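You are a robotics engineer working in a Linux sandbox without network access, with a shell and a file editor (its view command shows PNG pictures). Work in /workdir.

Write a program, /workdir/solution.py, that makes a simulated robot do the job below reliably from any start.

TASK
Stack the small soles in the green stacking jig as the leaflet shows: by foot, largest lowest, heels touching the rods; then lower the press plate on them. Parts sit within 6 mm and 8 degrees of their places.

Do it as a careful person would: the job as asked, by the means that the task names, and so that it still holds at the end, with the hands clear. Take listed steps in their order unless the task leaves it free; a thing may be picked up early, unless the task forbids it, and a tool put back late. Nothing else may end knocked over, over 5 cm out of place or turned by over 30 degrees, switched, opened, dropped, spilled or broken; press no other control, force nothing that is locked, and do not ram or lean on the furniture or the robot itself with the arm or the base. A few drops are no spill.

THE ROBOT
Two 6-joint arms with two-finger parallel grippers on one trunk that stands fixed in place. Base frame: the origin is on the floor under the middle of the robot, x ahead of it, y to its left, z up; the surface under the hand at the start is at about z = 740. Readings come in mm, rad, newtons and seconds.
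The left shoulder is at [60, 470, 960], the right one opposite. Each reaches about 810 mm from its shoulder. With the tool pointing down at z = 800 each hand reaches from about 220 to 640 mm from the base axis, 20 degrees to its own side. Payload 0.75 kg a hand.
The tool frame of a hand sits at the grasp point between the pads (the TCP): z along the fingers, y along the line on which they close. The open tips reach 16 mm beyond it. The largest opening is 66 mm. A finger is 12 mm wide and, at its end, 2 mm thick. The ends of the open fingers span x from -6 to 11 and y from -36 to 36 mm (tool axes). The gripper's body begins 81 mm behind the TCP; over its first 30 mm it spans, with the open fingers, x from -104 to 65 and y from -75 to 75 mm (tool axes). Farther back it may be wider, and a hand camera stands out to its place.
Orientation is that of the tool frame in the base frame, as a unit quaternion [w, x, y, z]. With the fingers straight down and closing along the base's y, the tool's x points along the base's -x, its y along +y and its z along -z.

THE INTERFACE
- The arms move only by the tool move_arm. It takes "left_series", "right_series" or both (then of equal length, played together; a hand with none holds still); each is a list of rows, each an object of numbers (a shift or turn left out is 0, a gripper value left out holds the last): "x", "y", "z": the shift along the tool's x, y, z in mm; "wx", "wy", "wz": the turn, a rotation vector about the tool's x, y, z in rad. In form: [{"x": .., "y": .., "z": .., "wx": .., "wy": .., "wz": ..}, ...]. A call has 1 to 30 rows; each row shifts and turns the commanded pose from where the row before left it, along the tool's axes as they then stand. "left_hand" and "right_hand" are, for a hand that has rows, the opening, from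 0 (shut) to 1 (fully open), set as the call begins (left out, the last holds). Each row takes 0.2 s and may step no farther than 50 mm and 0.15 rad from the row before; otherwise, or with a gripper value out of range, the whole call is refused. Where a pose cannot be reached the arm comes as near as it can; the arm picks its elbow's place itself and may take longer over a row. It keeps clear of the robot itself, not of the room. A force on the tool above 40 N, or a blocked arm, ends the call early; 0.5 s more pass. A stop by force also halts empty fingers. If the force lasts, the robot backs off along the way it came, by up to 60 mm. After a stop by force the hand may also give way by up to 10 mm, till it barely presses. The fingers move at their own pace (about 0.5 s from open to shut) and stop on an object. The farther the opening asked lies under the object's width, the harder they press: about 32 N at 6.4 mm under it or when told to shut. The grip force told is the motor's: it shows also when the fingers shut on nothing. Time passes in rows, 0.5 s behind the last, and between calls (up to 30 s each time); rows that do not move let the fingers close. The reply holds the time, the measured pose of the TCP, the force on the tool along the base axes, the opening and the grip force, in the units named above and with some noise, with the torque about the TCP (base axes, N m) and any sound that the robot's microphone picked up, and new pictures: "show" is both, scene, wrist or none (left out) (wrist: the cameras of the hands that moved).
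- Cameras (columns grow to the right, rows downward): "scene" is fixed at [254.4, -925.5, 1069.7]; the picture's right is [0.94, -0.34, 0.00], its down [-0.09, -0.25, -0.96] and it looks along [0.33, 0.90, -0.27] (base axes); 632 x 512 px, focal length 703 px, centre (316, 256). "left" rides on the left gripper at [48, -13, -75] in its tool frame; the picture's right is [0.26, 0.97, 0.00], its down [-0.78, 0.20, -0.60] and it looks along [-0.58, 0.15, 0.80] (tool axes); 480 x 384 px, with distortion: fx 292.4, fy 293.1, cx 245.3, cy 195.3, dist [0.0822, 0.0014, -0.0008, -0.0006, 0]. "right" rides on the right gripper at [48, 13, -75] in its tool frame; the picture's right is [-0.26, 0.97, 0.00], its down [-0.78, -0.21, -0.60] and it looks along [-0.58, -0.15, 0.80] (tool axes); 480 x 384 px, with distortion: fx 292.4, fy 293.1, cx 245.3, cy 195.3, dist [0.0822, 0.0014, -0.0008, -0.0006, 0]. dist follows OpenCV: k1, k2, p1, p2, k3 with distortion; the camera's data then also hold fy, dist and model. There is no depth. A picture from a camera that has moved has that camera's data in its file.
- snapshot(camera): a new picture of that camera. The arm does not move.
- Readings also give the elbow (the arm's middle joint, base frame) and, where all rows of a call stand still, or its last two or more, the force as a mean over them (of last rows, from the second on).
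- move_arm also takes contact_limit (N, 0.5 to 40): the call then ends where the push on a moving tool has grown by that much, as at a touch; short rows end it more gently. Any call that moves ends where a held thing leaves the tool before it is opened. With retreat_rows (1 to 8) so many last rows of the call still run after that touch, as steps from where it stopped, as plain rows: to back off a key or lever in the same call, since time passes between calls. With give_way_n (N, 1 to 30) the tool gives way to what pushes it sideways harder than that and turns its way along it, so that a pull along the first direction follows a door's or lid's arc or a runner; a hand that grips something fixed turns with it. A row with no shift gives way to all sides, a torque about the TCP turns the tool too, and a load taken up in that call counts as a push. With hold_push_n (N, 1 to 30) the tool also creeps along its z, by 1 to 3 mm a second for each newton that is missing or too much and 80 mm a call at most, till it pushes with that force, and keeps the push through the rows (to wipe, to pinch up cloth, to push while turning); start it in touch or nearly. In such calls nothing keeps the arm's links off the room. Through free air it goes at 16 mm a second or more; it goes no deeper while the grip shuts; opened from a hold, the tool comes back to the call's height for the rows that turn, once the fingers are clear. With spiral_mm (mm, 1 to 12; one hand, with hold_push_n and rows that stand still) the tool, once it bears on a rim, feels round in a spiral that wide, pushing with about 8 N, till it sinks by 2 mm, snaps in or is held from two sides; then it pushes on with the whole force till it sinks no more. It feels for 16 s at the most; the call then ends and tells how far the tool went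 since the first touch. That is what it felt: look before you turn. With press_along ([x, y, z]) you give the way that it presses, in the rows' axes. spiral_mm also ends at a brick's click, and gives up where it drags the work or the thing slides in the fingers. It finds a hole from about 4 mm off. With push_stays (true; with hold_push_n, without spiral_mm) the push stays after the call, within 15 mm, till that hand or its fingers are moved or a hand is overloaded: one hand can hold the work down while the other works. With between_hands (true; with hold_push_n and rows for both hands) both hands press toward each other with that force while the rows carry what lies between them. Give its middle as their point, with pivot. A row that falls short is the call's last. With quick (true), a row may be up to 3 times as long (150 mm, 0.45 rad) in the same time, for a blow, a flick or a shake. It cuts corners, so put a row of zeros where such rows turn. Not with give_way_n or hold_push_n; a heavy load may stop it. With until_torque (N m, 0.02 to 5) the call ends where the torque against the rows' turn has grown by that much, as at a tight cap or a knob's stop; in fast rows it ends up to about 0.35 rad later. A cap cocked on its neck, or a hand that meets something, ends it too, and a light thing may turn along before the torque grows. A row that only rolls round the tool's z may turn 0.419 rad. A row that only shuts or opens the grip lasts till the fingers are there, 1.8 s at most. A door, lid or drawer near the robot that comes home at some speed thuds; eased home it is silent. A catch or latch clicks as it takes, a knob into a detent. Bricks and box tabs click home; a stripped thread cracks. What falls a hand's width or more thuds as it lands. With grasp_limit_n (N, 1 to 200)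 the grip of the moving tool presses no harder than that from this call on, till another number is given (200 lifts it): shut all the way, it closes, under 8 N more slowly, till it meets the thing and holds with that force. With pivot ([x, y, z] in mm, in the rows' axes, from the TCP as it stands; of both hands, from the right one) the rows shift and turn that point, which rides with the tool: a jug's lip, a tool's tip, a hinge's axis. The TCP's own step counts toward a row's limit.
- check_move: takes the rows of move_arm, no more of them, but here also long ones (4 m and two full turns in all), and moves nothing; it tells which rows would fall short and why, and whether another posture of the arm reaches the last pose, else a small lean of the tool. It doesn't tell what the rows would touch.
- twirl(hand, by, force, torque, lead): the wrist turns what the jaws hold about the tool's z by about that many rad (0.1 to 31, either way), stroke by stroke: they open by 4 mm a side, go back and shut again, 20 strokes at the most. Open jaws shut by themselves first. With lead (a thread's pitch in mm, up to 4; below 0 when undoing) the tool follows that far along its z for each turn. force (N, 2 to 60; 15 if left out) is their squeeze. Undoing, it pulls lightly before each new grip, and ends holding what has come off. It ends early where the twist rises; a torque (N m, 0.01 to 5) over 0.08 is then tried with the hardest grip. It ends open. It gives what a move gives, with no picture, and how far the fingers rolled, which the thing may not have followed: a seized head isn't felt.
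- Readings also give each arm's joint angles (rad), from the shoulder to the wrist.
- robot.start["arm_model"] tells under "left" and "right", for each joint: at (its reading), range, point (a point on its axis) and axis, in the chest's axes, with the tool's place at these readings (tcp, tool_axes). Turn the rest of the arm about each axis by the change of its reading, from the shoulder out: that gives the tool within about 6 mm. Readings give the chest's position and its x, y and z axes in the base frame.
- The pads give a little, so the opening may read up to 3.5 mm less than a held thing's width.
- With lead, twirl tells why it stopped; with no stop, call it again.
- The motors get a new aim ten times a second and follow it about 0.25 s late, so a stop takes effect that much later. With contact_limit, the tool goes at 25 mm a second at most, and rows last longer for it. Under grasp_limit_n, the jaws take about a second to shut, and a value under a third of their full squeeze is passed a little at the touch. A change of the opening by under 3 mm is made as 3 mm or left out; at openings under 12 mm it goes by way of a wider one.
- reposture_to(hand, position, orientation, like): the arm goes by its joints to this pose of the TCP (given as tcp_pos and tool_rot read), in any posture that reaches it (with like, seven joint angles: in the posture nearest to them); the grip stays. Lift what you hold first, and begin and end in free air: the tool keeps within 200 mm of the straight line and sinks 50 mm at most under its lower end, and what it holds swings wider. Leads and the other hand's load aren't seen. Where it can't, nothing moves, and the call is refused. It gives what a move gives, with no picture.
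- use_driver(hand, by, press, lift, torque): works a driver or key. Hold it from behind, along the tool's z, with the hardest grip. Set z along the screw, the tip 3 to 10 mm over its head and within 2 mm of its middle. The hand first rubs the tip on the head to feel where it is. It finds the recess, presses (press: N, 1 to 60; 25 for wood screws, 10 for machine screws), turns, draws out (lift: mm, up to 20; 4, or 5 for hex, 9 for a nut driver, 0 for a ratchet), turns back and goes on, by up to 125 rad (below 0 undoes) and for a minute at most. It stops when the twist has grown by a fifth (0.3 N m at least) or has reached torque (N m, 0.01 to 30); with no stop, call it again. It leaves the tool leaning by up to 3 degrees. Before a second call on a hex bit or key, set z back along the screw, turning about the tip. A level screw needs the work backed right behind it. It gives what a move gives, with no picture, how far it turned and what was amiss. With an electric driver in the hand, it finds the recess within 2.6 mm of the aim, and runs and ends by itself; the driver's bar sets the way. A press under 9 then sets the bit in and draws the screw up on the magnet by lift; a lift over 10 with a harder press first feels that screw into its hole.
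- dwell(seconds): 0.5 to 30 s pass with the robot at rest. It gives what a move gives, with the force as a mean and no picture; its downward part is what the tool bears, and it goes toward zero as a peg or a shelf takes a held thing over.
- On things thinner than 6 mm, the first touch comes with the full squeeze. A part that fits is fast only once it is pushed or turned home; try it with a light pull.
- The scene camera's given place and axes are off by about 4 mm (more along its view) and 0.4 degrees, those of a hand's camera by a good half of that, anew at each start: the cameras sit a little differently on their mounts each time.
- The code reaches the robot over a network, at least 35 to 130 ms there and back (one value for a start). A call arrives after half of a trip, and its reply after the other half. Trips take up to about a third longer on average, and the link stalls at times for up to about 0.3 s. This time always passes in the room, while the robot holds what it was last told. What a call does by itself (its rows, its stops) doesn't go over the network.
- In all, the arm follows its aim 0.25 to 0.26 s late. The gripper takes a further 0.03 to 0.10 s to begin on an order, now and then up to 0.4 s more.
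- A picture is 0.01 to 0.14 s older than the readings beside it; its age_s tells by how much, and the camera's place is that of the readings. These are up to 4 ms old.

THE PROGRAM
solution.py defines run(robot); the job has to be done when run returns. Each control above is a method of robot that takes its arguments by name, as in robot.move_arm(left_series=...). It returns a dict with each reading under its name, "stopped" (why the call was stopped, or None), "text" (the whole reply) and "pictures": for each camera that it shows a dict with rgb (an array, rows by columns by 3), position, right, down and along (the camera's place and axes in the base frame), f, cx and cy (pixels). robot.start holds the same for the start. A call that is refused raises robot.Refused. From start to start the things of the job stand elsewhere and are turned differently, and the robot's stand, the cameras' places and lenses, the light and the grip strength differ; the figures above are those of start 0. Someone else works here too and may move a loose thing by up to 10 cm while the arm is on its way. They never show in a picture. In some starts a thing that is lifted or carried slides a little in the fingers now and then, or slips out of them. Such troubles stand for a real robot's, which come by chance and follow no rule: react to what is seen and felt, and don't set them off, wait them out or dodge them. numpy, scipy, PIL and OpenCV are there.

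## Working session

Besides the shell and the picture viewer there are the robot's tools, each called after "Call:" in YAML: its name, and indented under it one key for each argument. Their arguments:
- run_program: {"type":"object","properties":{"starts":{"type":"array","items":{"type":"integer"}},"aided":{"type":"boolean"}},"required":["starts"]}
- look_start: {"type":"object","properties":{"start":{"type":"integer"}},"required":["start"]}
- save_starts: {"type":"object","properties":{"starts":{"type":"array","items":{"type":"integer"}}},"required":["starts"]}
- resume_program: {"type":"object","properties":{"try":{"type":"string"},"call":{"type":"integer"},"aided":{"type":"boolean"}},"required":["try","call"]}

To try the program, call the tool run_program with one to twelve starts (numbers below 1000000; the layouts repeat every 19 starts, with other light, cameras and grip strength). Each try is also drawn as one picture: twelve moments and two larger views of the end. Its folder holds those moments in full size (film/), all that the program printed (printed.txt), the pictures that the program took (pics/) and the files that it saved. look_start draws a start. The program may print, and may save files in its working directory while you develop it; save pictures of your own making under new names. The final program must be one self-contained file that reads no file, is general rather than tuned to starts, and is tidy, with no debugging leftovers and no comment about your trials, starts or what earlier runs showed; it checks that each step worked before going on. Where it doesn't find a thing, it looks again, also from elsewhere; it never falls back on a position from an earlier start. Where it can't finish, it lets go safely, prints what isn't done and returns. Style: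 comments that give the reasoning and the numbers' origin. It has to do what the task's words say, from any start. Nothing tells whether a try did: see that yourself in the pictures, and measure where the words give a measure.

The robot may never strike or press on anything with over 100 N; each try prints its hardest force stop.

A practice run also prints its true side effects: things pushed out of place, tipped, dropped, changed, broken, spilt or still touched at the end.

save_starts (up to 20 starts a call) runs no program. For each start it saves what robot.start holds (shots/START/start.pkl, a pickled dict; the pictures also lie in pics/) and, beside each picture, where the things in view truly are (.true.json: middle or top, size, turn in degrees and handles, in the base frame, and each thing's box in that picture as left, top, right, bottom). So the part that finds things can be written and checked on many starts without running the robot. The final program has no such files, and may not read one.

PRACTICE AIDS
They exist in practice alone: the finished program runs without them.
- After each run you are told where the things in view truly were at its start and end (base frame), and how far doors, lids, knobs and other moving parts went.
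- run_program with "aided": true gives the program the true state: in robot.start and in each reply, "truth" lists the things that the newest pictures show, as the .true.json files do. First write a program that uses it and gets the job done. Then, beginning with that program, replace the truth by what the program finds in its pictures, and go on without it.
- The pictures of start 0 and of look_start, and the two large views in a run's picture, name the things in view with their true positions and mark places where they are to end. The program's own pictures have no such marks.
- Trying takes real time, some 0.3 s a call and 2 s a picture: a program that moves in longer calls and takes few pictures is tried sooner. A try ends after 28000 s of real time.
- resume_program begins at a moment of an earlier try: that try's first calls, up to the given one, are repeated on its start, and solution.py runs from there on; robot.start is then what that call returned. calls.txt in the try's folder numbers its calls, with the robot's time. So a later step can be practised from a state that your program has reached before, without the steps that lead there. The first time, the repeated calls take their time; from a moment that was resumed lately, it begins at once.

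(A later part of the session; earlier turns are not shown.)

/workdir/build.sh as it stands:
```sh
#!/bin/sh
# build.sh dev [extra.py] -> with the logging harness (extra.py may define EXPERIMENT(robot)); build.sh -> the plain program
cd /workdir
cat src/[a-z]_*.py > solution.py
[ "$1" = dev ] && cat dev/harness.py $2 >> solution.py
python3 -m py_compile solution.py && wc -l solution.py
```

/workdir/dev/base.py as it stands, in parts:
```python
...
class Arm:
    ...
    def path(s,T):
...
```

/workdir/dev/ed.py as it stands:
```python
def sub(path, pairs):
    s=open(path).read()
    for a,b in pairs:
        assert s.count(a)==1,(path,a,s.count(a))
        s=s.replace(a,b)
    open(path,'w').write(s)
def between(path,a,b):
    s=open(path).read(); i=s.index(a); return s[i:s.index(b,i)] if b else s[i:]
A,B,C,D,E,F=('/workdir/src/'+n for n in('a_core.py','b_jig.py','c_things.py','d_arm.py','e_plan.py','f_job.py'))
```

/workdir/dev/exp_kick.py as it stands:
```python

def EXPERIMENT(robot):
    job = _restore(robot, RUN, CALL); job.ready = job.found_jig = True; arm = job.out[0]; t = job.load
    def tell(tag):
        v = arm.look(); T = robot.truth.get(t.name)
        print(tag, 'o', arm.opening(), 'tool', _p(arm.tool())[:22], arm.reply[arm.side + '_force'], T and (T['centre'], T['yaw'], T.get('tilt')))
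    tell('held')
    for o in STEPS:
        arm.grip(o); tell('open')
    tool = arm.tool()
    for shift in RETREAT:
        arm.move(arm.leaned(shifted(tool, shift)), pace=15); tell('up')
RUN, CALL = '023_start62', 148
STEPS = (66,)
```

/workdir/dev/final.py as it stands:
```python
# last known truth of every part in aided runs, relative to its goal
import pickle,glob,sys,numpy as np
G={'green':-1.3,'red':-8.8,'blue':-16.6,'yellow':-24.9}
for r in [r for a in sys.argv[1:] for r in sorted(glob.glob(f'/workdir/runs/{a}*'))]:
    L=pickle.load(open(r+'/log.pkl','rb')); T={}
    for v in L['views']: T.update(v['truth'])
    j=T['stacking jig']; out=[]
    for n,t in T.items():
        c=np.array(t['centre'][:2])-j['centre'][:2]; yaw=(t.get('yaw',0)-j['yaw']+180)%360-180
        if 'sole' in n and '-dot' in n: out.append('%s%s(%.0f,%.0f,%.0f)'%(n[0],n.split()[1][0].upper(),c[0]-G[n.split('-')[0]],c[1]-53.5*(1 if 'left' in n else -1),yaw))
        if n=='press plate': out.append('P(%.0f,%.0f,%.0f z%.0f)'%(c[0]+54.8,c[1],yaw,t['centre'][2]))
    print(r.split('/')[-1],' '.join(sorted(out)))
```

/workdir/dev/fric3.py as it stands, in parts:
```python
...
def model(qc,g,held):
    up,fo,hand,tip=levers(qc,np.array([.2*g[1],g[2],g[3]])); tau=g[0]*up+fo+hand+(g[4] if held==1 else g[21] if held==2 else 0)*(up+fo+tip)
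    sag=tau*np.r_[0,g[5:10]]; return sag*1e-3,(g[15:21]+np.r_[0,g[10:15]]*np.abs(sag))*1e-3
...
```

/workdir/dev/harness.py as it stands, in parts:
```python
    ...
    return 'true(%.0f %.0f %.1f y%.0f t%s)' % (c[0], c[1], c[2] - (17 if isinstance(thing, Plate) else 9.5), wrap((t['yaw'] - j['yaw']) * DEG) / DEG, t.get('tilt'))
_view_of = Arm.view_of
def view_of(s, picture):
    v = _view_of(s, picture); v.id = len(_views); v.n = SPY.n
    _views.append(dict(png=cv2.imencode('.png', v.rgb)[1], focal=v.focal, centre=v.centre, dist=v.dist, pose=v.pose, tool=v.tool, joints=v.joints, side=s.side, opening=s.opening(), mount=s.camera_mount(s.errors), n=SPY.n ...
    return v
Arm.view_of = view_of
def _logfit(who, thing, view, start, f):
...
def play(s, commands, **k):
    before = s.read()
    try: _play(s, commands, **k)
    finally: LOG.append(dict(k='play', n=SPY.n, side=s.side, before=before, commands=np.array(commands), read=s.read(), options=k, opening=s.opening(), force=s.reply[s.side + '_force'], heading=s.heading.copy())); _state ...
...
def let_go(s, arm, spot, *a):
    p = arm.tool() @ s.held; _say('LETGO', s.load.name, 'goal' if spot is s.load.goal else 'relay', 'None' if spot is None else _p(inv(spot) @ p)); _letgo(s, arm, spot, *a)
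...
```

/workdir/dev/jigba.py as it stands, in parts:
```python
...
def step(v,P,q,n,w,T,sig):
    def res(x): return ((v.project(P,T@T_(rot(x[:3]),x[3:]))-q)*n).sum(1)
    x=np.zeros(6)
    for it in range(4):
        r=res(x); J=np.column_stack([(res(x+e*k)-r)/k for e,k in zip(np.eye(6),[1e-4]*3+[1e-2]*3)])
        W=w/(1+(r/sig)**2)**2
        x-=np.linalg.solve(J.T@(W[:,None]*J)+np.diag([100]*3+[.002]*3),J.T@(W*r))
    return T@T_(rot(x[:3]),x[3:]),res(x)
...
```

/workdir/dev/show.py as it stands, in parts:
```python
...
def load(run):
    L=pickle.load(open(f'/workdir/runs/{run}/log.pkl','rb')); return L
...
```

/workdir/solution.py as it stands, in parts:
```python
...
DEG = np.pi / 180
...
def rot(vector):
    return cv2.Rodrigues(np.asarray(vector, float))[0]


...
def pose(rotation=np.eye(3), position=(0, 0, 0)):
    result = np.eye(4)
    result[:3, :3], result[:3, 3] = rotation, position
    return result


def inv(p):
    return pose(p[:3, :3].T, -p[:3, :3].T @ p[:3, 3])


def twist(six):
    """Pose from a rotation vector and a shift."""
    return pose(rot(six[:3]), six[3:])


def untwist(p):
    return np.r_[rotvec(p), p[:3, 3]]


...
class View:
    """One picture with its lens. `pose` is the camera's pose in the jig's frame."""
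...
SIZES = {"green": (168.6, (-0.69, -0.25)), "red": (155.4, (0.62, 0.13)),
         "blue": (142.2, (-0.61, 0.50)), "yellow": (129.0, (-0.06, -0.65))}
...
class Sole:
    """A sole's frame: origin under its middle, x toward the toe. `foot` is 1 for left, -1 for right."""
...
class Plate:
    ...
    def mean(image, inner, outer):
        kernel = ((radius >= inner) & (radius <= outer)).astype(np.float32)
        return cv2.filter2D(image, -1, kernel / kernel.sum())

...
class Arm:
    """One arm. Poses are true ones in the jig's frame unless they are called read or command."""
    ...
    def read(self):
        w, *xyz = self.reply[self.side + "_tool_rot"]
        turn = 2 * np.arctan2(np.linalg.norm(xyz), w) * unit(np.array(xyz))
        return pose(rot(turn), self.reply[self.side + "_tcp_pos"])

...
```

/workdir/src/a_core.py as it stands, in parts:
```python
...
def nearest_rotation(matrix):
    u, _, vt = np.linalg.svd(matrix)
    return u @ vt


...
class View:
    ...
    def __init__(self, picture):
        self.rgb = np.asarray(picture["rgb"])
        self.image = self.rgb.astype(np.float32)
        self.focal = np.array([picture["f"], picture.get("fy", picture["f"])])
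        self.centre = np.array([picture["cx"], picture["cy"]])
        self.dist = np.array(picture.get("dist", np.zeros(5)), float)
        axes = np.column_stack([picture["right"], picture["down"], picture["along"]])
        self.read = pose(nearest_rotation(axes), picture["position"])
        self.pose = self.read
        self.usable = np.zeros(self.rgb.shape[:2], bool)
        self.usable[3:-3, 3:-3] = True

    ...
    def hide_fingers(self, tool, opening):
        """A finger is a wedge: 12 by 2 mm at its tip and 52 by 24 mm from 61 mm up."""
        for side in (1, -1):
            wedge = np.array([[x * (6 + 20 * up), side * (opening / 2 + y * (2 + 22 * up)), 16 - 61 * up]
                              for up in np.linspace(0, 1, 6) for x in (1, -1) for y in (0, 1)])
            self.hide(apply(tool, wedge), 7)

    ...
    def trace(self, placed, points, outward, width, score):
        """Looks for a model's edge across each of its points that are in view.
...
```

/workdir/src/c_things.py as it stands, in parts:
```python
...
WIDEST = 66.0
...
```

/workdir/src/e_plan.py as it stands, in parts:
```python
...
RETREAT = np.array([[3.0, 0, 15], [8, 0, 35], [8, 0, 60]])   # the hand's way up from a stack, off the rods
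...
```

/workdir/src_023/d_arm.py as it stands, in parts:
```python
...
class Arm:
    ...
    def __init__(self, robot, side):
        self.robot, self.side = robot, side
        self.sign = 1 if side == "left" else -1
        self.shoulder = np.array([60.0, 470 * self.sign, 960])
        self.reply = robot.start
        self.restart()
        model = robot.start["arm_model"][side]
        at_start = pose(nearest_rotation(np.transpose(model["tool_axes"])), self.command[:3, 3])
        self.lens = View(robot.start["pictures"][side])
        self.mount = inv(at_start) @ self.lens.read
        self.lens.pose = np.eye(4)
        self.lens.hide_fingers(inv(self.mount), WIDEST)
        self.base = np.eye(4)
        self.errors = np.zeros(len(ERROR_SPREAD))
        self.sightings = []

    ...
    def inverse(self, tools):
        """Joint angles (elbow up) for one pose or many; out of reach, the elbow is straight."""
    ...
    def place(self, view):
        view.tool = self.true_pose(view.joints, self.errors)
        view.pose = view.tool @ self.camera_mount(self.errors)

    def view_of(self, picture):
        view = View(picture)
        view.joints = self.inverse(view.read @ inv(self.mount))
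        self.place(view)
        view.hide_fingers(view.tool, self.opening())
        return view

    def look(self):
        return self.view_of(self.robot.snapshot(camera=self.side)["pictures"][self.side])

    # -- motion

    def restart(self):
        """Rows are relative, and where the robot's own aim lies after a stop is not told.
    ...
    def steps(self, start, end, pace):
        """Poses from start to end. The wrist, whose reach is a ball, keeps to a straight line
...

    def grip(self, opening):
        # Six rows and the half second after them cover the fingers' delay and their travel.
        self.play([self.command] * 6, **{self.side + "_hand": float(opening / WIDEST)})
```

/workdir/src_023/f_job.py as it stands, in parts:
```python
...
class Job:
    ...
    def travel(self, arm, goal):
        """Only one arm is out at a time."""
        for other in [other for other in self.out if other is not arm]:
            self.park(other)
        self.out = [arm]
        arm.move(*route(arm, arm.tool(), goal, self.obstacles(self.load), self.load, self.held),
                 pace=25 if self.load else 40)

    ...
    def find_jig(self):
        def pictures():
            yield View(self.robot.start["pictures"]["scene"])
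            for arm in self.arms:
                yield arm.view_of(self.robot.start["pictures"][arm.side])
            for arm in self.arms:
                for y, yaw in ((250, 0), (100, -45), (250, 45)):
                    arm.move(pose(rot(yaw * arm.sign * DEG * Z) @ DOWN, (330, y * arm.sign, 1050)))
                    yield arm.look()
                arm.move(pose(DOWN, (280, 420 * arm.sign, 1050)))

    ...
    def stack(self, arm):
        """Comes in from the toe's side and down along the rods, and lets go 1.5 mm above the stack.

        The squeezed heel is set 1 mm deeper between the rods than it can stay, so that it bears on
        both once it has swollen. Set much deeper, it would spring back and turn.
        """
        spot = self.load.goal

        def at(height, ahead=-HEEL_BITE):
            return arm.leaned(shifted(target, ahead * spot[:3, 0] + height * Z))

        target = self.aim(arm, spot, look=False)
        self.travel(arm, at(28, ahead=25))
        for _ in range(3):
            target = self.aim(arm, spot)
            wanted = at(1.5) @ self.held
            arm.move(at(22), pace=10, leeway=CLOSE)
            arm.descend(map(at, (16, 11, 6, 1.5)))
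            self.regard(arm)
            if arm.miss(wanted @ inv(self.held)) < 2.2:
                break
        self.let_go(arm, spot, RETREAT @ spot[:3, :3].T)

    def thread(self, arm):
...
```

```bash
cd /workdir && sed -i 's/^STEPS = .*/STEPS = (39, 43, 47, 51, 55, 60, 66)/' dev/exp_kick.py && ./build.sh dev dev/exp_kick.py
```

```text
1585 solution.py
```

Call:
resume_program:
  try: "023_start62"
  call: 148
  aided: true

```text
start 62: the program ran to its end; ended at 295 s after 21 calls; force stops 0; side effects: none; picture: runs/025_start62/film.png
truly, at the start (base frame, mm): red-dot right sole middle [563.0, 402.0, 758.0], turned -88.0 degrees; yellow-dot left sole middle [573.0, 311.0, 758.0], turned -95.0 degrees; green-dot right sole middle [553.0, 224.0, 758.0], turned -93.0 degrees; blue-dot left sole middle [452.0, 324.0, 758.0], turned -5.0 degrees; green-dot left sole middle [559.0, -177.0, 758.0], turned -94.0 degrees; yellow-dot right sole middle [568.0, -266.0, 758.0], turned -91.0 degrees; red-dot left sole middle [547.0, -355.0, 758.0], turned -99.0 degrees; blue-dot right sole middle [383.0, 275.0, 758.0], turned 178.0 degrees; press plate middle [388.0, -310.0, 772.0], turned 99.0 degrees; press plate board middle [499.0, -259.0, 748.0], turned -96.0 degrees; stacking jig middle [540.0, 20.0, 796.0], turned -90.0 degrees; sole board middle [503.0, 313.0, 744.0], turned -91.0 degrees
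truly, at the end (base frame, mm): red-dot right sole middle [563.0, 402.0, 758.0], turned -88.0 degrees; yellow-dot left sole middle [573.0, 311.0, 758.0], turned -95.0 degrees; green-dot right sole middle [539.0, -35.0, 763.0], turned -90.0 degrees; blue-dot left sole middle [452.0, 324.0, 758.0], turned -5.0 degrees; green-dot left sole middle [538.0, 75.0, 763.0], turned -89.0 degrees; yellow-dot right sole middle [568.0, -266.0, 758.0], turned -91.0 degrees; red-dot left sole middle [547.0, -355.0, 758.0], turned -99.0 degrees; blue-dot right sole middle [383.0, 275.0, 758.0], turned 178.0 degrees; press plate middle [388.0, -310.0, 772.0], turned 99.0 degrees; stacking jig middle [540.0, 20.0, 796.0], turned -90.0 degrees; press plate board middle [499.0, -259.0, 748.0], turned -96.0 degrees; stacking leaflet middle [801.0, 3.0, 873.0], turned -88.0 degrees; sole board middle [503.0, 313.0, 744.0], turned -91.0 degrees
held o 35.0 tool (-37.9 -54.8 21.7 y-0. [-7.4, -6.8, 2.2] ([533.0, -34.0, 764.0], -90.0, 2)
open o 41.2 tool (-37.4 -54.6 20.6 y-0. [-2.5, -2.2, 1.7] ([533.0, -34.0, 764.0], -90.0, 0)
open o 44.2 tool (-36.0 -55.5 20.3 y-1. [-2.2, -1.1, 1.4] ([535.0, -36.0, 764.0], -92.0, 0)
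open o 47.2 tool (-36.5 -56.2 19.4 y-1. [-3.0, -3.0, 0.7] ([538.0, -35.0, 764.0], -90.0, 0)
open o 51.5 tool (-36.5 -56.1 19.3 y-1. [-1.1, -1.7, 1.4] ([538.0, -35.0, 763.0], -90.0, 0)
open o 54.5 tool (-37.1 -56.4 17.7 y-1. [-1.8, -1.2, 0.5] ([539.0, -35.0, 763.0], -90.0, 0)
open o 59.4 tool (-37.3 -56.7 17.6 y-1. [-1.6, -2.1, 0.5] ([539.0, -35.0, 763.0], -90.0, 0)
open o 65.3 tool (-37.5 -56.8 17.5 y-1. [-2.3, -1.5, 0.7] ([539.0, -35.0, 763.0], -90.0, 0)
up o 65.3 tool (-31.7 -58.8 32.3 y-1. [-0.7, -1.1, -2.0] ([539.0, -35.0, 763.0], -90.0, 0)
up o 65.3 tool (-28.0 -55.2 59.3 y-1. [-1.3, -1.0, -0.9] ([539.0, -35.0, 763.0], -90.0, 0)
up o 65.3 tool (-29.7 -57.1 74.7 y-1. [4.2, 3.6, -2.3] ([539.0, -35.0, 763.0], -90.0, 0)
calls 169 sim 295 real 12
```

```bash
cd /workdir && cat > dev/jigs.py <<'EOF'
import sys,re,glob,pickle,numpy as np
nums=lambda s:[float(x) for x in re.findall(r'-?\d+\.\d',s)]
for run in [r for a in sys.argv[1:] for r in sorted(glob.glob(f'/workdir/runs/{a}*'))]:
    J=np.array([nums(l.split('(')[1])[:4] for l in open(run+'/trace.txt') if 'fit_in jig' in l])
    L=pickle.load(open(run+'/log.pkl','rb')); T=[v['truth']['stacking jig'] for v in L['views'] if 'stacking jig' in v['truth']]
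    C=np.array([t['centre'][:2]+[t['yaw']] for t in T]) if T else np.zeros((1,3))
    E=[]; 
    for l in open(run+'/trace.txt'):
        if 'fit regard' in l and 'true(' in l and 'sole' in l: last=(nums(l.split('(')[1]),[float(x) for x in l.split('true(')[1].split()[:2]])
        if 'LETGO' in l and 'goal' in l and 'sole' in l and T:
            g={'green':-1.3,'red':-8.8,'blue':-16.6,'yellow':-24.9}[l.split()[3].split('-')[0]]; E.append(last[1][0]-g)
    np.set_printoptions(precision=1,suppress=True,linewidth=200)
    print(run[-11:],'jig x',J[:,0].min(),J[:,0].max(),'y',J[:,1].min(),J[:,1].max(),'true moved',C[-1]-C[0],'true bite',np.array(E))
EOF
python3 dev/jigs.py 019 020 023
```

```text
019_start21 jig x -0.0 0.4 y -0.0 0.4 true moved [0. 0. 0.] true bite [-3.7 -3.7 -2.2 -2.2 -2.4 -4.4 -1.1 -3.1]
019_start23 jig x -0.3 0.5 y -0.1 0.2 true moved [0. 0. 0.] true bite [-2.7 -2.7 -2.2 -3.2 -2.4 -3.4 -2.4 -2.1 -2.1]
019_start24 jig x -0.3 0.5 y -0.5 0.7 true moved [0. 0. 0.] true bite [-0.7 -2.7 -1.2  0.8 -2.2 -4.2 -1.4 -3.4 -3.4 -2.1 -2.1]
019_start25 jig x -0.3 0.4 y -0.1 0.5 true moved [0. 0. 0.] true bite [-2.7 -1.7 -3.2 -1.2 -0.2 -3.4 -1.4  0.6 -1.1 -1.1]
019_start28 jig x -0.3 0.4 y 0.0 0.4 true moved [0. 0. 0.] true bite [-2.7 -4.7 -2.2 -2.2 -1.4 -2.4 -2.1 -0.1]
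019_start32 jig x -0.3 0.2 y 0.0 0.2 true moved [0. 0. 0.] true bite [-5.7 -3.7 -0.7 -3.2 -1.2 -2.4 -2.4 -2.1 -2.1]
019_start34 jig x -0.5 0.3 y -0.3 0.2 true moved [0. 0. 0.] true bite [-2.7 -3.7 -2.2 -2.2 -3.2 -0.4 -0.4 -3.4 -2.1 -1.1]
019_start36 jig x -1.4 -0.0 y -0.4 0.6 true moved [0. 0. 0.] true bite [-1.7 -2.7 -1.7 -0.2 -1.2 -4.2 -2.2 -1.4 -2.4 -3.4 -1.1 -2.1 -3.1]
020_start39 jig x -0.6 0.7 y -0.5 0.2 true moved [0. 0. 0.] true bite [-0.7 -2.7 -0.2 -0.2 -0.4  0.6 -1.1 -0.1]
020_start43 jig x -0.1 0.2 y -0.7 0.1 true moved [0. 0. 0.] true bite [-2.7  0.3 -0.7 -3.2 -1.2 -1.4 -1.4 -2.1 -0.1]
020_start45 jig x -0.3 -0.0 y -0.3 0.4 true moved [0. 0. 0.] true bite [-0.7 -1.7 -1.2 -0.2 -1.4 -1.4 -1.1 -3.1]
020_start46 jig x -0.3 0.1 y -0.2 0.2 true moved [0. 0. 0.] true bite [-1.7 -3.7 -0.2 -1.2 -1.4 -0.4 -1.1 -2.1]
020_start50 jig x -0.3 0.6 y -0.2 0.1 true moved [0. 0. 0.] true bite [-1.7 -1.7 -2.2 -2.2  0.6 -2.4 -0.4 -2.1 -2.1]
020_start52 jig x -0.2 0.5 y -0.4 0.1 true moved [0. 0. 0.] true bite [-2.7  0.3  1.8 -0.2 -1.4 -1.4 -2.1 -2.1]
020_start54 jig x -0.2 0.3 y -0.5 -0.0 true moved [0. 0. 0.] true bite [-3.7 -1.7 -2.2 -1.2 -3.4 -4.4 -3.4 -1.4 -3.1 -0.1]
020_start56 jig x -0.3 0.5 y -0.6 0.3 true moved [0. 0. 0.] true bite [-1.7 -1.7 -1.2 -1.2 -1.4 -0.4 -1.1 -1.1]
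023_start57 jig x -0.3 0.1 y -0.4 0.1 true moved [0. 0. 0.] true bite [-2.7 -1.7 -0.2  0.8 -1.4 -1.4 -3.1 -1.1]
023_start60 jig x -0.4 0.1 y -0.2 0.2 true moved [0. 0. 0.] true bite [-1.7 -3.7 -1.2 -3.2 -1.4 -4.4 -2.1 -4.1]
023_start62 jig x -0.3 0.7 y -0.3 0.4 true moved [0. 0. 0.] true bite [-3.7 -5.7 -4.7 -1.2 -4.2 -4.2 -2.4 -2.4 -0.1 -2.1]
023_start63 jig x -0.1 0.4 y -0.4 0.3 true moved [0. 0. 0.] true bite [ 0.3 -1.7 -0.2 -3.2 -0.4 -3.4 -0.1 -3.1]
023_start67 jig x -0.1 1.0 y -0.1 0.9 true moved [0. 0. 0.] true bite [-2.7 -0.7 -2.2 -0.2 -2.4 -0.4 -1.4 -3.1 -0.1]
023_start73 jig x -0.3 0.5 y -0.1 0.2 true moved [0. 0. 0.] true bite [-1.7 -3.7 -0.2 -0.2 -1.4 -1.4 -1.1 -2.1]
```

```bash
cd /workdir && ./build.sh && python3 -c "
from solution import *
for c in SIZES: print(c, Sole(c,1).goal[:3,3])
" && python3 dev/rolls.py 019 020 023 && grep -h CHECK runs/023*/trace.txt | grep ' ok ' | grep sole | awk '{print $4,$8,$9}' | tr -d '(' | awk '{n[$1]++; s[$1]+=$2; q[$1]+=$2*$2} END{for(k in n) print k, n[k], s[k]/n[k], sqrt(q[k]/n[k]-(s[k]/n[k])^2)}'
```

```text
1454 solution.py
green [-1.33202462 53.47991157  0.        ]
red [-8.79876905 53.49459017 19.        ]
blue [-16.57170032  53.51287531  38.        ]
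yellow [-24.86316384  53.53124472  57.        ]
-20 -10.5 4 letgo [ -2.4  -2.4   5.7   0.1 -11.9  -0. ] final [-1.1 -2.4 -1.6] sd [0.6 1.7 1.5] max [2.  4.8 2.8]
-10.5 -4.5 10 letgo [-2.8 -1.   5.3  0.  -8.  -0.4] final [-0.8 -2.2 -2.2] sd [0.5 2.  2.3] max [1.5 5.9 6.2]
-4.5 -2 18 letgo [-2.4 -0.8  2.4 -0.1 -3.  -0. ] final [-0.9 -0.6 -0.4] sd [0.5 0.8 1. ] max [1.5 2.6 2.9]
-2 2 135 letgo [-2.2 -0.1  1.7  0.   0.  -0.3] final [-1.1 -0.2 -0. ] sd [0.7 1.5 1.5] max [2.7 8.2 8.4]
2 4.5 15 letgo [-2.   0.3  2.6 -0.1  3.1  0. ] final [-0.6  1.8  2.5] sd [1.3 4.3 6. ] max [ 3.7 14.3 21.1]
4.5 20 15 letgo [-2.5  1.8  4.1  0.1  7.9 -0.2] final [-0.7  2.4  2.4] sd [0.9 2.1 2.4] max [ 1.8  8.6 10.5]
foot 1 74 [-2.1 -0.2  1.7  0.  -0.  -0.3] [-1.1 -0.7 -0.6] [0.8 1.5 1.4]
foot -1 61 [-2.4 -0.   1.7  0.   0.1 -0.4] [-1.2  0.5  0.8] [0.5 1.1 1.2]
green-dot 14 -1.06429 0.319837
blue-dot 12 -0.833333 0.20548
red-dot 12 -0.891667 0.375185
yellow-dot 12 -1.43333 0.502217
```

```bash
cd /workdir && cat > /tmp/creep.py <<'EOF'
import pickle,glob,numpy as np
np.set_printoptions(precision=1,suppress=True,linewidth=200)
for r in sorted(glob.glob('/workdir/runs/023*')):
    L=pickle.load(open(r+'/log.pkl','rb')); mv={e['n']:e for e in L['log'] if e['k']=='move'}
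    D=[(v['n'],*(v['tool'][:3,3]-mv[v['n']-1]['tool'][:3,3])) for v in L['views'] if v['n']-1 in mv and v['n']>60]
    D=np.array(D); n=np.linalg.norm(D[:,1:],axis=1); print(r[-8:],len(D),np.percentile(n,[50,80,95,100]),D[n>0.8].tolist().__len__(), np.round(D[np.argsort(-n)[:3]],1).tolist())
EOF
python3 /tmp/creep.py; python3 dev/final.py 023
```

```text
_start57 74 [0.7 1.2 1.4 1.5] 33 [[432.0, 1.5, 0.0, -0.2], [436.0, 1.5, 0.1, 0.1], [269.0, 1.4, 0.0, -0.1]]
_start60 72 [0.7 1.2 1.6 1.7] 33 [[146.0, -1.5, 0.3, -0.7], [180.0, -1.7, 0.2, -0.3], [360.0, -1.5, 0.6, -0.3]]
_start62 104 [0.8 1.1 1.3 1.4] 56 [[592.0, -1.1, -0.2, -0.9], [267.0, -1.0, -0.9, 0.5], [222.0, -1.2, -0.7, 0.1]]
_start63 75 [0.6 0.9 1.1 1.2] 18 [[270.0, -1.2, 0.0, -0.1], [354.0, -1.1, -0.0, -0.3], [180.0, -1.1, 0.1, -0.1]]
_start67 77 [0.5 0.7 1.1 1.3] 12 [[406.0, 0.3, -1.1, 0.6], [398.0, 0.1, -1.1, 0.5], [71.0, 0.2, -1.2, 0.1]]
_start73 75 [0.6 1.1 1.2 1.3] 25 [[263.0, 0.8, -1.0, -0.0], [454.0, 0.8, -0.9, -0.3], [348.0, 0.7, -1.0, -0.5]]
023_start57 P(-0,0,0 z847) bL(1,0,0) bR(-0,-0,0) gL(-1,-2,-2) gR(-1,0,0) rL(-0,-0,-1) rR(1,0,0) yL(-0,0,0) yR(-0,-0,-1)
023_start60 P(-1,-1,0 z847) bL(-0,-0,-1) bR(-0,0,0) gL(-1,-0,-1) gR(0,2,2) rL(-0,-0,-1) rR(1,0,0) yL(-1,0,0) yR(-1,-0,-1)
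023_start62 P(1,1,0 z847) bL(1,0,-1) bR(-0,-0,0) gL(-1,2,1) gR(0,0,0) rL(-0,-0,-1) rR(-0,-2,-3) yL(-0,0,0) yR(-1,-0,0)
023_start63 P(-0,1,0 z847) bL(1,-0,-1) bR(-0,2,3) gL(0,-0,0) gR(0,2,1) rL(-0,-2,-1) rR(-0,0,1) yL(-0,0,0) yR(-1,-0,0)
023_start67 P(-1,1,0 z847) bL(1,0,-1) bR(-0,2,2) gL(-1,0,0) gR(-1,0,0) rL(-0,0,1) rR(-0,-0,0) yL(-0,2,1) yR(-0,0,0)
023_start73 P(1,1,0 z847) bL(-0,0,1) bR(-0,-0,0) gL(-1,-2,-1) gR(-1,0,1) rL(-0,0,0) rR(-0,0,1) yL(-1,0,0) yR(-1,-0,-1)
```

```bash
cd /workdir && cat > /tmp/creep.py <<'EOF'
import pickle,glob,numpy as np,sys
sys.path.insert(0,'/workdir')
from solution import *
np.set_printoptions(precision=2,suppress=True,linewidth=200)
for r in sorted(glob.glob('/workdir/runs/023*')):
    L=pickle.load(open(r+'/log.pkl','rb')); mv={e['n']:e for e in L['log'] if e['k']=='move'}; pl={e['n']:e for e in L['log'] if e['k']=='play'}
    for side in('left','right'):
        D=np.array([untwist(inv(mv[v['n']-1]['tool'])@v['tool']) for v in L['views'] if v['n']-1 in mv and v['n']>60 and v['side']==side])/([DEG]*3+[1]*3)
        M=np.array([untwist(inv(pl[v['n']-1]['read'])@v['read']) for v in L['views'] if v['n']-1 in pl and v['side']==side])/([DEG]*3+[1]*3)
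        s=L['start']; p=s['pictures'][side]; a=Arm(type('R',(),dict(start=s)),side)
        print(r[-7:],side[0],'d',D.mean(0),'sd',D.std(0)); print('      mount',M.mean(0),M.std(0),'\n      start',untwist(a.mount)/([DEG]*3+[1]*3),untwist(inv(a.read())@View(p).read)/([DEG]*3+[1]*3))
print(s['arm_model']['left']['tool_axes'], s['left_tool_rot'], s['left_tcp_pos'], {k:v for k,v in p.items() if k!='rgb'})
EOF
python3 /tmp/creep.py
```

```text
start57 l d [-0.15 -0.03  0.   -0.49 -0.16 -0.14] sd [0.07 0.09 0.04 0.2  0.21 0.21]
      mount [-31.19 -23.96  72.49  47.57 -12.68 -75.07] [0.09 0.09 0.05 0.21 0.2  0.19] 
      start [-31.06 -24.01  72.45  48.03 -12.36 -74.98] [-31.09 -23.99  72.48  48.03 -12.39 -74.98]
start57 r d [-0.13 -0.04 -0.    0.87  0.12  0.32] sd [0.07 0.09 0.04 0.38 0.33 0.19]
      mount [-25.72 -33.36 100.84  47.98  12.54 -75.43] [0.1  0.08 0.06 0.43 0.4  0.21] 
      start [-25.58 -33.43 100.81  47.07  12.45 -75.82] [-25.56 -33.43 100.87  47.03  12.49 -75.84]
start60 l d [ 0.15 -0.03  0.01  0.27 -0.26  0.08] sd [0.08 0.07 0.05 0.19 0.16 0.16]
      mount [-31.13 -24.01  72.38  47.76 -12.56 -74.96] [0.1  0.08 0.06 0.2  0.2  0.17] 
      start [-31.23 -23.89  72.42  47.49 -12.5  -75.04] [-31.23 -23.8   72.41  47.4  -12.59 -75.08]
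start60 r d [ 0.18  0.    0.03 -1.   -0.37  0.17] sd [0.06 0.07 0.05 0.4  0.33 0.2 ]
      mount [-25.62 -33.42 100.75  47.5   12.49 -75.67] [0.08 0.08 0.05 0.34 0.33 0.23] 
      start [-25.74 -33.27 100.79  48.52  12.54 -75.87] [-25.62 -33.29 100.84  48.41  12.68 -75.92]
start62 l d [-0.08 -0.14  0.02 -0.01 -0.08 -0.19] sd [0.07 0.08 0.05 0.2  0.2  0.22]
      mount [-31.21 -23.98  72.42  47.75 -12.63 -74.97] [0.08 0.08 0.05 0.2  0.24 0.19] 
      start [-31.06 -23.93  72.41  47.6  -12.47 -74.9 ] [-31.11 -23.92  72.48  47.62 -12.49 -74.88]
start62 r d [-0.07 -0.15  0.03 -0.65  0.39 -0.37] sd [0.08 0.08 0.05 0.37 0.4  0.29]
      mount [-25.74 -33.39 100.8   47.52  12.73 -75.62] [0.09 0.09 0.05 0.33 0.34 0.26] 
      start [-25.57 -33.33 100.76  47.95  12.42 -75.37] [-25.56 -33.44 100.76  48.01  12.54 -75.31]
start63 l d [ 0.08  0.02 -0.    0.11 -0.07 -0.08] sd [0.07 0.05 0.04 0.16 0.16 0.21]
      mount [-31.14 -24.01  72.47  47.72 -12.6  -74.95] [0.06 0.06 0.05 0.16 0.16 0.2 ] 
      start [-31.21 -23.97  72.47  47.66 -12.63 -74.84] [-31.29 -24.    72.47  47.75 -12.69 -74.78]
start63 r d [ 0.09  0.02 -0.   -0.65 -0.19 -0.17] sd [0.07 0.06 0.05 0.27 0.32 0.17]
      mount [-25.65 -33.37 100.81  47.56  12.52 -75.58] [0.07 0.07 0.05 0.29 0.31 0.16] 
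      start [-25.73 -33.33 100.82  48.27  12.57 -75.44] [-25.75 -33.39 100.87  48.31  12.64 -75.41]
start67 l d [-0.01  0.03  0.02  0.17 -0.27 -0.05] sd [0.05 0.05 0.05 0.19 0.18 0.15]
      mount [-31.15 -23.97  72.42  47.71 -12.64 -74.99] [0.05 0.05 0.05 0.19 0.2  0.17] 
      start [-31.16 -23.99  72.39  47.6  -12.37 -74.94] [-31.21 -23.98  72.38  47.63 -12.44 -74.92]
start67 r d [ 0.02  0.02 -0.    0.24  0.71 -0.12] sd [0.05 0.04 0.04 0.32 0.4  0.2 ]
      mount [-25.68 -33.36 100.76  47.74  12.8  -75.55] [0.04 0.05 0.05 0.3  0.43 0.18] 
      start [-25.71 -33.36 100.76  47.64  12.1  -75.39] [-25.68 -33.36 100.77  47.61  12.13 -75.4 ]
start73 l d [ 0.03 -0.08  0.02  0.14 -0.23  0.07] sd [0.06 0.06 0.05 0.21 0.19 0.21]
      mount [-31.19 -24.01  72.45  47.64 -12.75 -74.99] [0.06 0.07 0.05 0.23 0.2  0.2 ] 
      start [-31.16 -23.93  72.45  47.42 -12.54 -75.14] [-31.17 -23.93  72.38  47.42 -12.58 -75.13]
start73 r d [ 0.04 -0.09 -0.    0.62  0.57  0.08] sd [0.05 0.05 0.04 0.17 0.47 0.16]
      mount [-25.7  -33.4  100.81  48.08  12.75 -75.6 ] [0.05 0.06 0.05 0.28 0.51 0.18] 
      start [-25.67 -33.31 100.84  47.37  12.1  -75.74] [-25.64 -33.32 100.83  47.36  12.13 -75.75]
[[-1.0, 0.0047, 0.0078], [0.0048, 0.9999, 0.0157], [-0.0077, 0.0158, -0.9998]] [-0.004, 0.003, 1.0, 0.008] [285.0, 44.5, 1079.9] {'position': array([ 269. , -145.6, 1121.7]), 'right': array([ 0.25,  0.97, -0.01]), 'down': array([ 0.78, -0.2 ,  0.59]), 'along': array([ 0.57, -0.16, -0.81]), 'f': 292.4, 'cx': 245.3, 'cy': 195.3, 'fy': 293.1, 'dist': array([ 0.08,  0.  , -0.  , -0.  ,  0.  ]), 'model': 'radial', 'age_s': 0.028}
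```

```bash
cd /workdir && cat > /tmp/creep.py <<'EOF'
import pickle,glob,numpy as np,sys
sys.path.insert(0,'/workdir')
from solution import *
np.set_printoptions(precision=2,suppress=True,linewidth=200)
for r in sorted(glob.glob('/workdir/runs/023*')):
    L=pickle.load(open(r+'/log.pkl','rb')); pl={e['n']:e for e in L['log'] if e['k']=='play'}
    for side in('left','right'):
        P=[(pl[v['n']-1]['read'],v['read']) for v in L['views'] if v['n']-1 in pl and v['side']==side]
        def res(p,base):
            m=twist(p[:6]); out=[]
            for a,c in P:
                a=pose(rot(p[6:9]*base[0])@a[:3,:3]@rot(p[12:15]*base[2]),a[:3,3]+p[9:12]*base[1]); out.append(untwist(inv(a@m)@c)/([DEG]*3+[1]*3))
            return np.array(out)
        p0=np.r_[untwist(inv(P[0][0])@P[0][1]),np.zeros(9)]
        s=least_squares(lambda p:np.r_[(res(p,(1,1,0))*([4]*3+[1]*3)).ravel(),1e-3*p[6:]],p0)
        print(r[-7:],side[0],len(P),'mount',s.x[:6]/([DEG]*3+[1]*3),'bias',s.x[6:12]/([DEG]*3+[1]*3),'sd',res(s.x,(1,1,0)).std(0))
np.set_printoptions(precision=6)
print({k:v for k,v in L['start']['pictures']['left'].items() if k!='rgb'})
EOF
python3 /tmp/creep.py
```

```text
start57 l 55 mount [-31.15 -23.98  72.44  47.6  -12.66 -75.03] bias [-0.09  0.04 -0.06 -0.14  0.02  0.02] sd [0.05 0.04 0.04 0.18 0.18 0.18]
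start57 r 54 mount [-25.68 -33.4  100.82  47.67  12.66 -74.87] bias [-0.09  0.04 -0.01  0.49 -0.07  0.63] sd [0.05 0.04 0.05 0.17 0.19 0.17]
start60 l 52 mount [-31.17 -23.97  72.37  47.71 -12.64 -74.93] bias [ 0.1   0.01 -0.02  0.1   0.    0.03] sd [0.04 0.05 0.06 0.16 0.17 0.17]
start60 r 56 mount [-25.68 -33.37 100.78  47.67  12.63 -74.96] bias [ 0.1   0.01  0.03 -0.63  0.09  0.63] sd [0.04 0.04 0.04 0.14 0.19 0.19]
start62 l 54 mount [-31.17 -23.98  72.44  47.66 -12.63 -74.95] bias [-0.05  0.08  0.01  0.09 -0.15  0.07] sd [0.06 0.05 0.04 0.17 0.21 0.18]
start62 r 92 mount [-25.67 -33.37 100.84  47.67  12.65 -75.01] bias [-0.05  0.08  0.05 -0.59 -0.41  0.52] sd [0.05 0.05 0.05 0.19 0.17 0.23]
start63 l 53 mount [-31.16 -23.99  72.46  47.66 -12.63 -74.95] bias [ 0.06 -0.01 -0.    0.13  0.01  0.  ] sd [0.04 0.05 0.05 0.14 0.18 0.17]
start63 r 57 mount [-25.7  -33.36 100.76  47.71  12.57 -75.  ] bias [ 0.07 -0.02 -0.05 -0.43 -0.07  0.49] sd [0.05 0.04 0.05 0.17 0.15 0.16]
start67 l 77 mount [-31.15 -23.98  72.42  47.66 -12.59 -74.95] bias [-0.01 -0.01  0.01  0.12  0.1   0.06] sd [0.05 0.04 0.05 0.18 0.17 0.16]
start67 r 37 mount [-25.67 -33.36 100.79  47.65  12.62 -74.95] bias [-0.01 -0.    0.03 -0.02 -0.54  0.59] sd [0.04 0.03 0.04 0.14 0.17 0.17]
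start73 l 55 mount [-31.17 -23.98  72.44  47.71 -12.62 -75.14] bias [ 0.03  0.04 -0.02  0.03  0.26 -0.16] sd [0.05 0.05 0.05 0.15 0.21 0.18]
start73 r 56 mount [-25.68 -33.38 100.81  47.7   12.61 -75.14] bias [ 0.02  0.04  0.    0.36 -0.5   0.5 ] sd [0.04 0.04 0.04 0.14 0.16 0.16]
{'position': array([ 238.1,   31. , 1155.2]), 'right': array([-0.2513,  0.9677,  0.0179]), 'down': array([0.7817, 0.192 , 0.5934]), 'along': array([ 0.5708,  0.1631, -0.8047]), 'f': 292.4, 'cx': 245.3, 'cy': 195.3, 'fy': 293.1, 'dist': array([ 0.0822,  0.0014, -0.0008, -0.0006,  0.    ]), 'model': 'radial', 'age_s': 0.029}
```

```bash
cd /workdir
python3 - <<'EOF'
exec(open('/workdir/dev/ed.py').read())
sub(D,[('''    def view_of(self, picture):
        view = View(picture)
        view.joints = self.inverse(view.read @ inv(self.mount))
        self.place(view)
        view.hide_fingers(view.tool, self.opening())
        return view

    def look(self):
        return self.view_of(self.robot.snapshot(camera=self.side)["pictures"][self.side])
''','''    def view(self):
        """The picture in the last reply. Its own camera place differs from the TCP's reading by up
        to 1 mm; the moves go by that reading, so the picture has to as well."""
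        view = View(self.reply["pictures"][self.side])
        view.joints = self.inverse(self.read())
        self.place(view)
        view.hide_fingers(view.tool, self.opening())
        return view

    def look(self):
        self.reply = self.robot.snapshot(camera=self.side)
        return self.view()
'''),
('''        model = robot.start["arm_model"][side]
        at_start = pose(nearest_rotation(np.transpose(model["tool_axes"])), self.command[:3, 3])
        self.lens = View(robot.start["pictures"][side])
        self.mount = inv(at_start) @ self.lens.read
''','''        self.lens = View(robot.start["pictures"][side])
        self.mount = inv(self.read()) @ self.lens.pose
'''),
('''    def grip(self, opening):
        # Six rows and the half second after them cover the fingers' delay and their travel.
        self.play([self.command] * 6, **{self.side + "_hand": float(opening / WIDEST)})
''','''    def grip(self, opening, rows=6):
        """Six rows and the half second after them cover the fingers' delay and their whole travel."""
        self.play([self.command] * rows, **{self.side + "_hand": float(opening / WIDEST)})
''')])
sub(F,[('''            yield View(self.robot.start["pictures"]["scene"])
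            for arm in self.arms:
                yield arm.view_of(self.robot.start["pictures"][arm.side])
''','''            yield View(self.robot.start["pictures"]["scene"])
            for arm in self.arms:
                yield arm.look()
'''),
('''        self.let_go(arm, spot, RETREAT @ spot[:3, :3].T)
''','''        # Freed at once, the rubber would spring off the rods and turn; 4 mm is near the fingers' least step.
        for opening in np.arange(arm.opening() + 4, arm.opening() / self.load.squash + 4, 4):
            arm.grip(opening, rows=2)
        self.let_go(arm, spot, RETREAT @ spot[:3, :3].T)
''')])
sub(D,[('''    def view(self):
        """The picture in the last reply. Its own camera place differs from the TCP's reading by up
        to 1 mm; the moves go by that reading, so the picture has to as well."""
        view = View(self.reply["pictures"][self.side])
''','''    def look(self):
        """The camera's given place differs from the TCP's reading by up to 1 mm. The moves go by
        that reading, so the picture is placed by it too."""
        self.reply = self.robot.snapshot(camera=self.side)
        view = View(self.reply["pictures"][self.side])
'''),('''
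    def look(self):
        self.reply = self.robot.snapshot(camera=self.side)
        return self.view()
''','')])
sub(A,[('''        self.read = pose(nearest_rotation(axes), picture["position"])
        self.pose = self.read
''','''        self.pose = pose(nearest_rotation(axes), picture["position"])
''')])
sub('/workdir/dev/harness.py',[('''_view_of = Arm.view_of
def view_of(s, picture):
    v = _view_of(s, picture); v.id''','''_view_of = Arm.look
def view_of(s):
    v = _view_of(s); v.id'''),(', read=v.read))',', read=s.read()))'),('Arm.view_of = view_of','Arm.look = view_of')])
EOF
grep -n "\.read\b[^(]" src/*.py dev/common.py; grep -n "view_of" src/*.py dev/*.py | head; python3 dev/sum.py 019 020 023 | grep -o '^[0-9_a-z]*\|g[LR]:[lr]r-\?[0-9]*' | tr '\n' ' '
```

```text
dev/harness.py:27:_view_of = Arm.look
dev/harness.py:28:def view_of(s):
dev/harness.py:29:    v = _view_of(s); v.id = len(_views); v.n = SPY.n
dev/harness.py:32:Arm.look = view_of
019_start21 gL:lr-3 019_start23 gL:rr3 019_start24 gL:lr-3 gR:rr9 019_start25 gR:rr9 019_start28 019_start32 gR:rr3 019_start34 gR:lr-3 019_start36 gR:lr-12 020_start39 020_start43 gR:rr6 gR:rr3 020_start45 020_start46 020_start50 020_start52 gL:lr-3 020_start54 gL:lr-11 020_start56 023_start57 gL:lr-9 023_start60 gR:rr6 023_start62 gR:rr3 gR:rr3 023_start63 gR:rr6 023_start67 gR:lr-9 023_start73 gL:lr-9 
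```

```bash
cd /workdir && ./build.sh dev
```

```text
1571 solution.py
```

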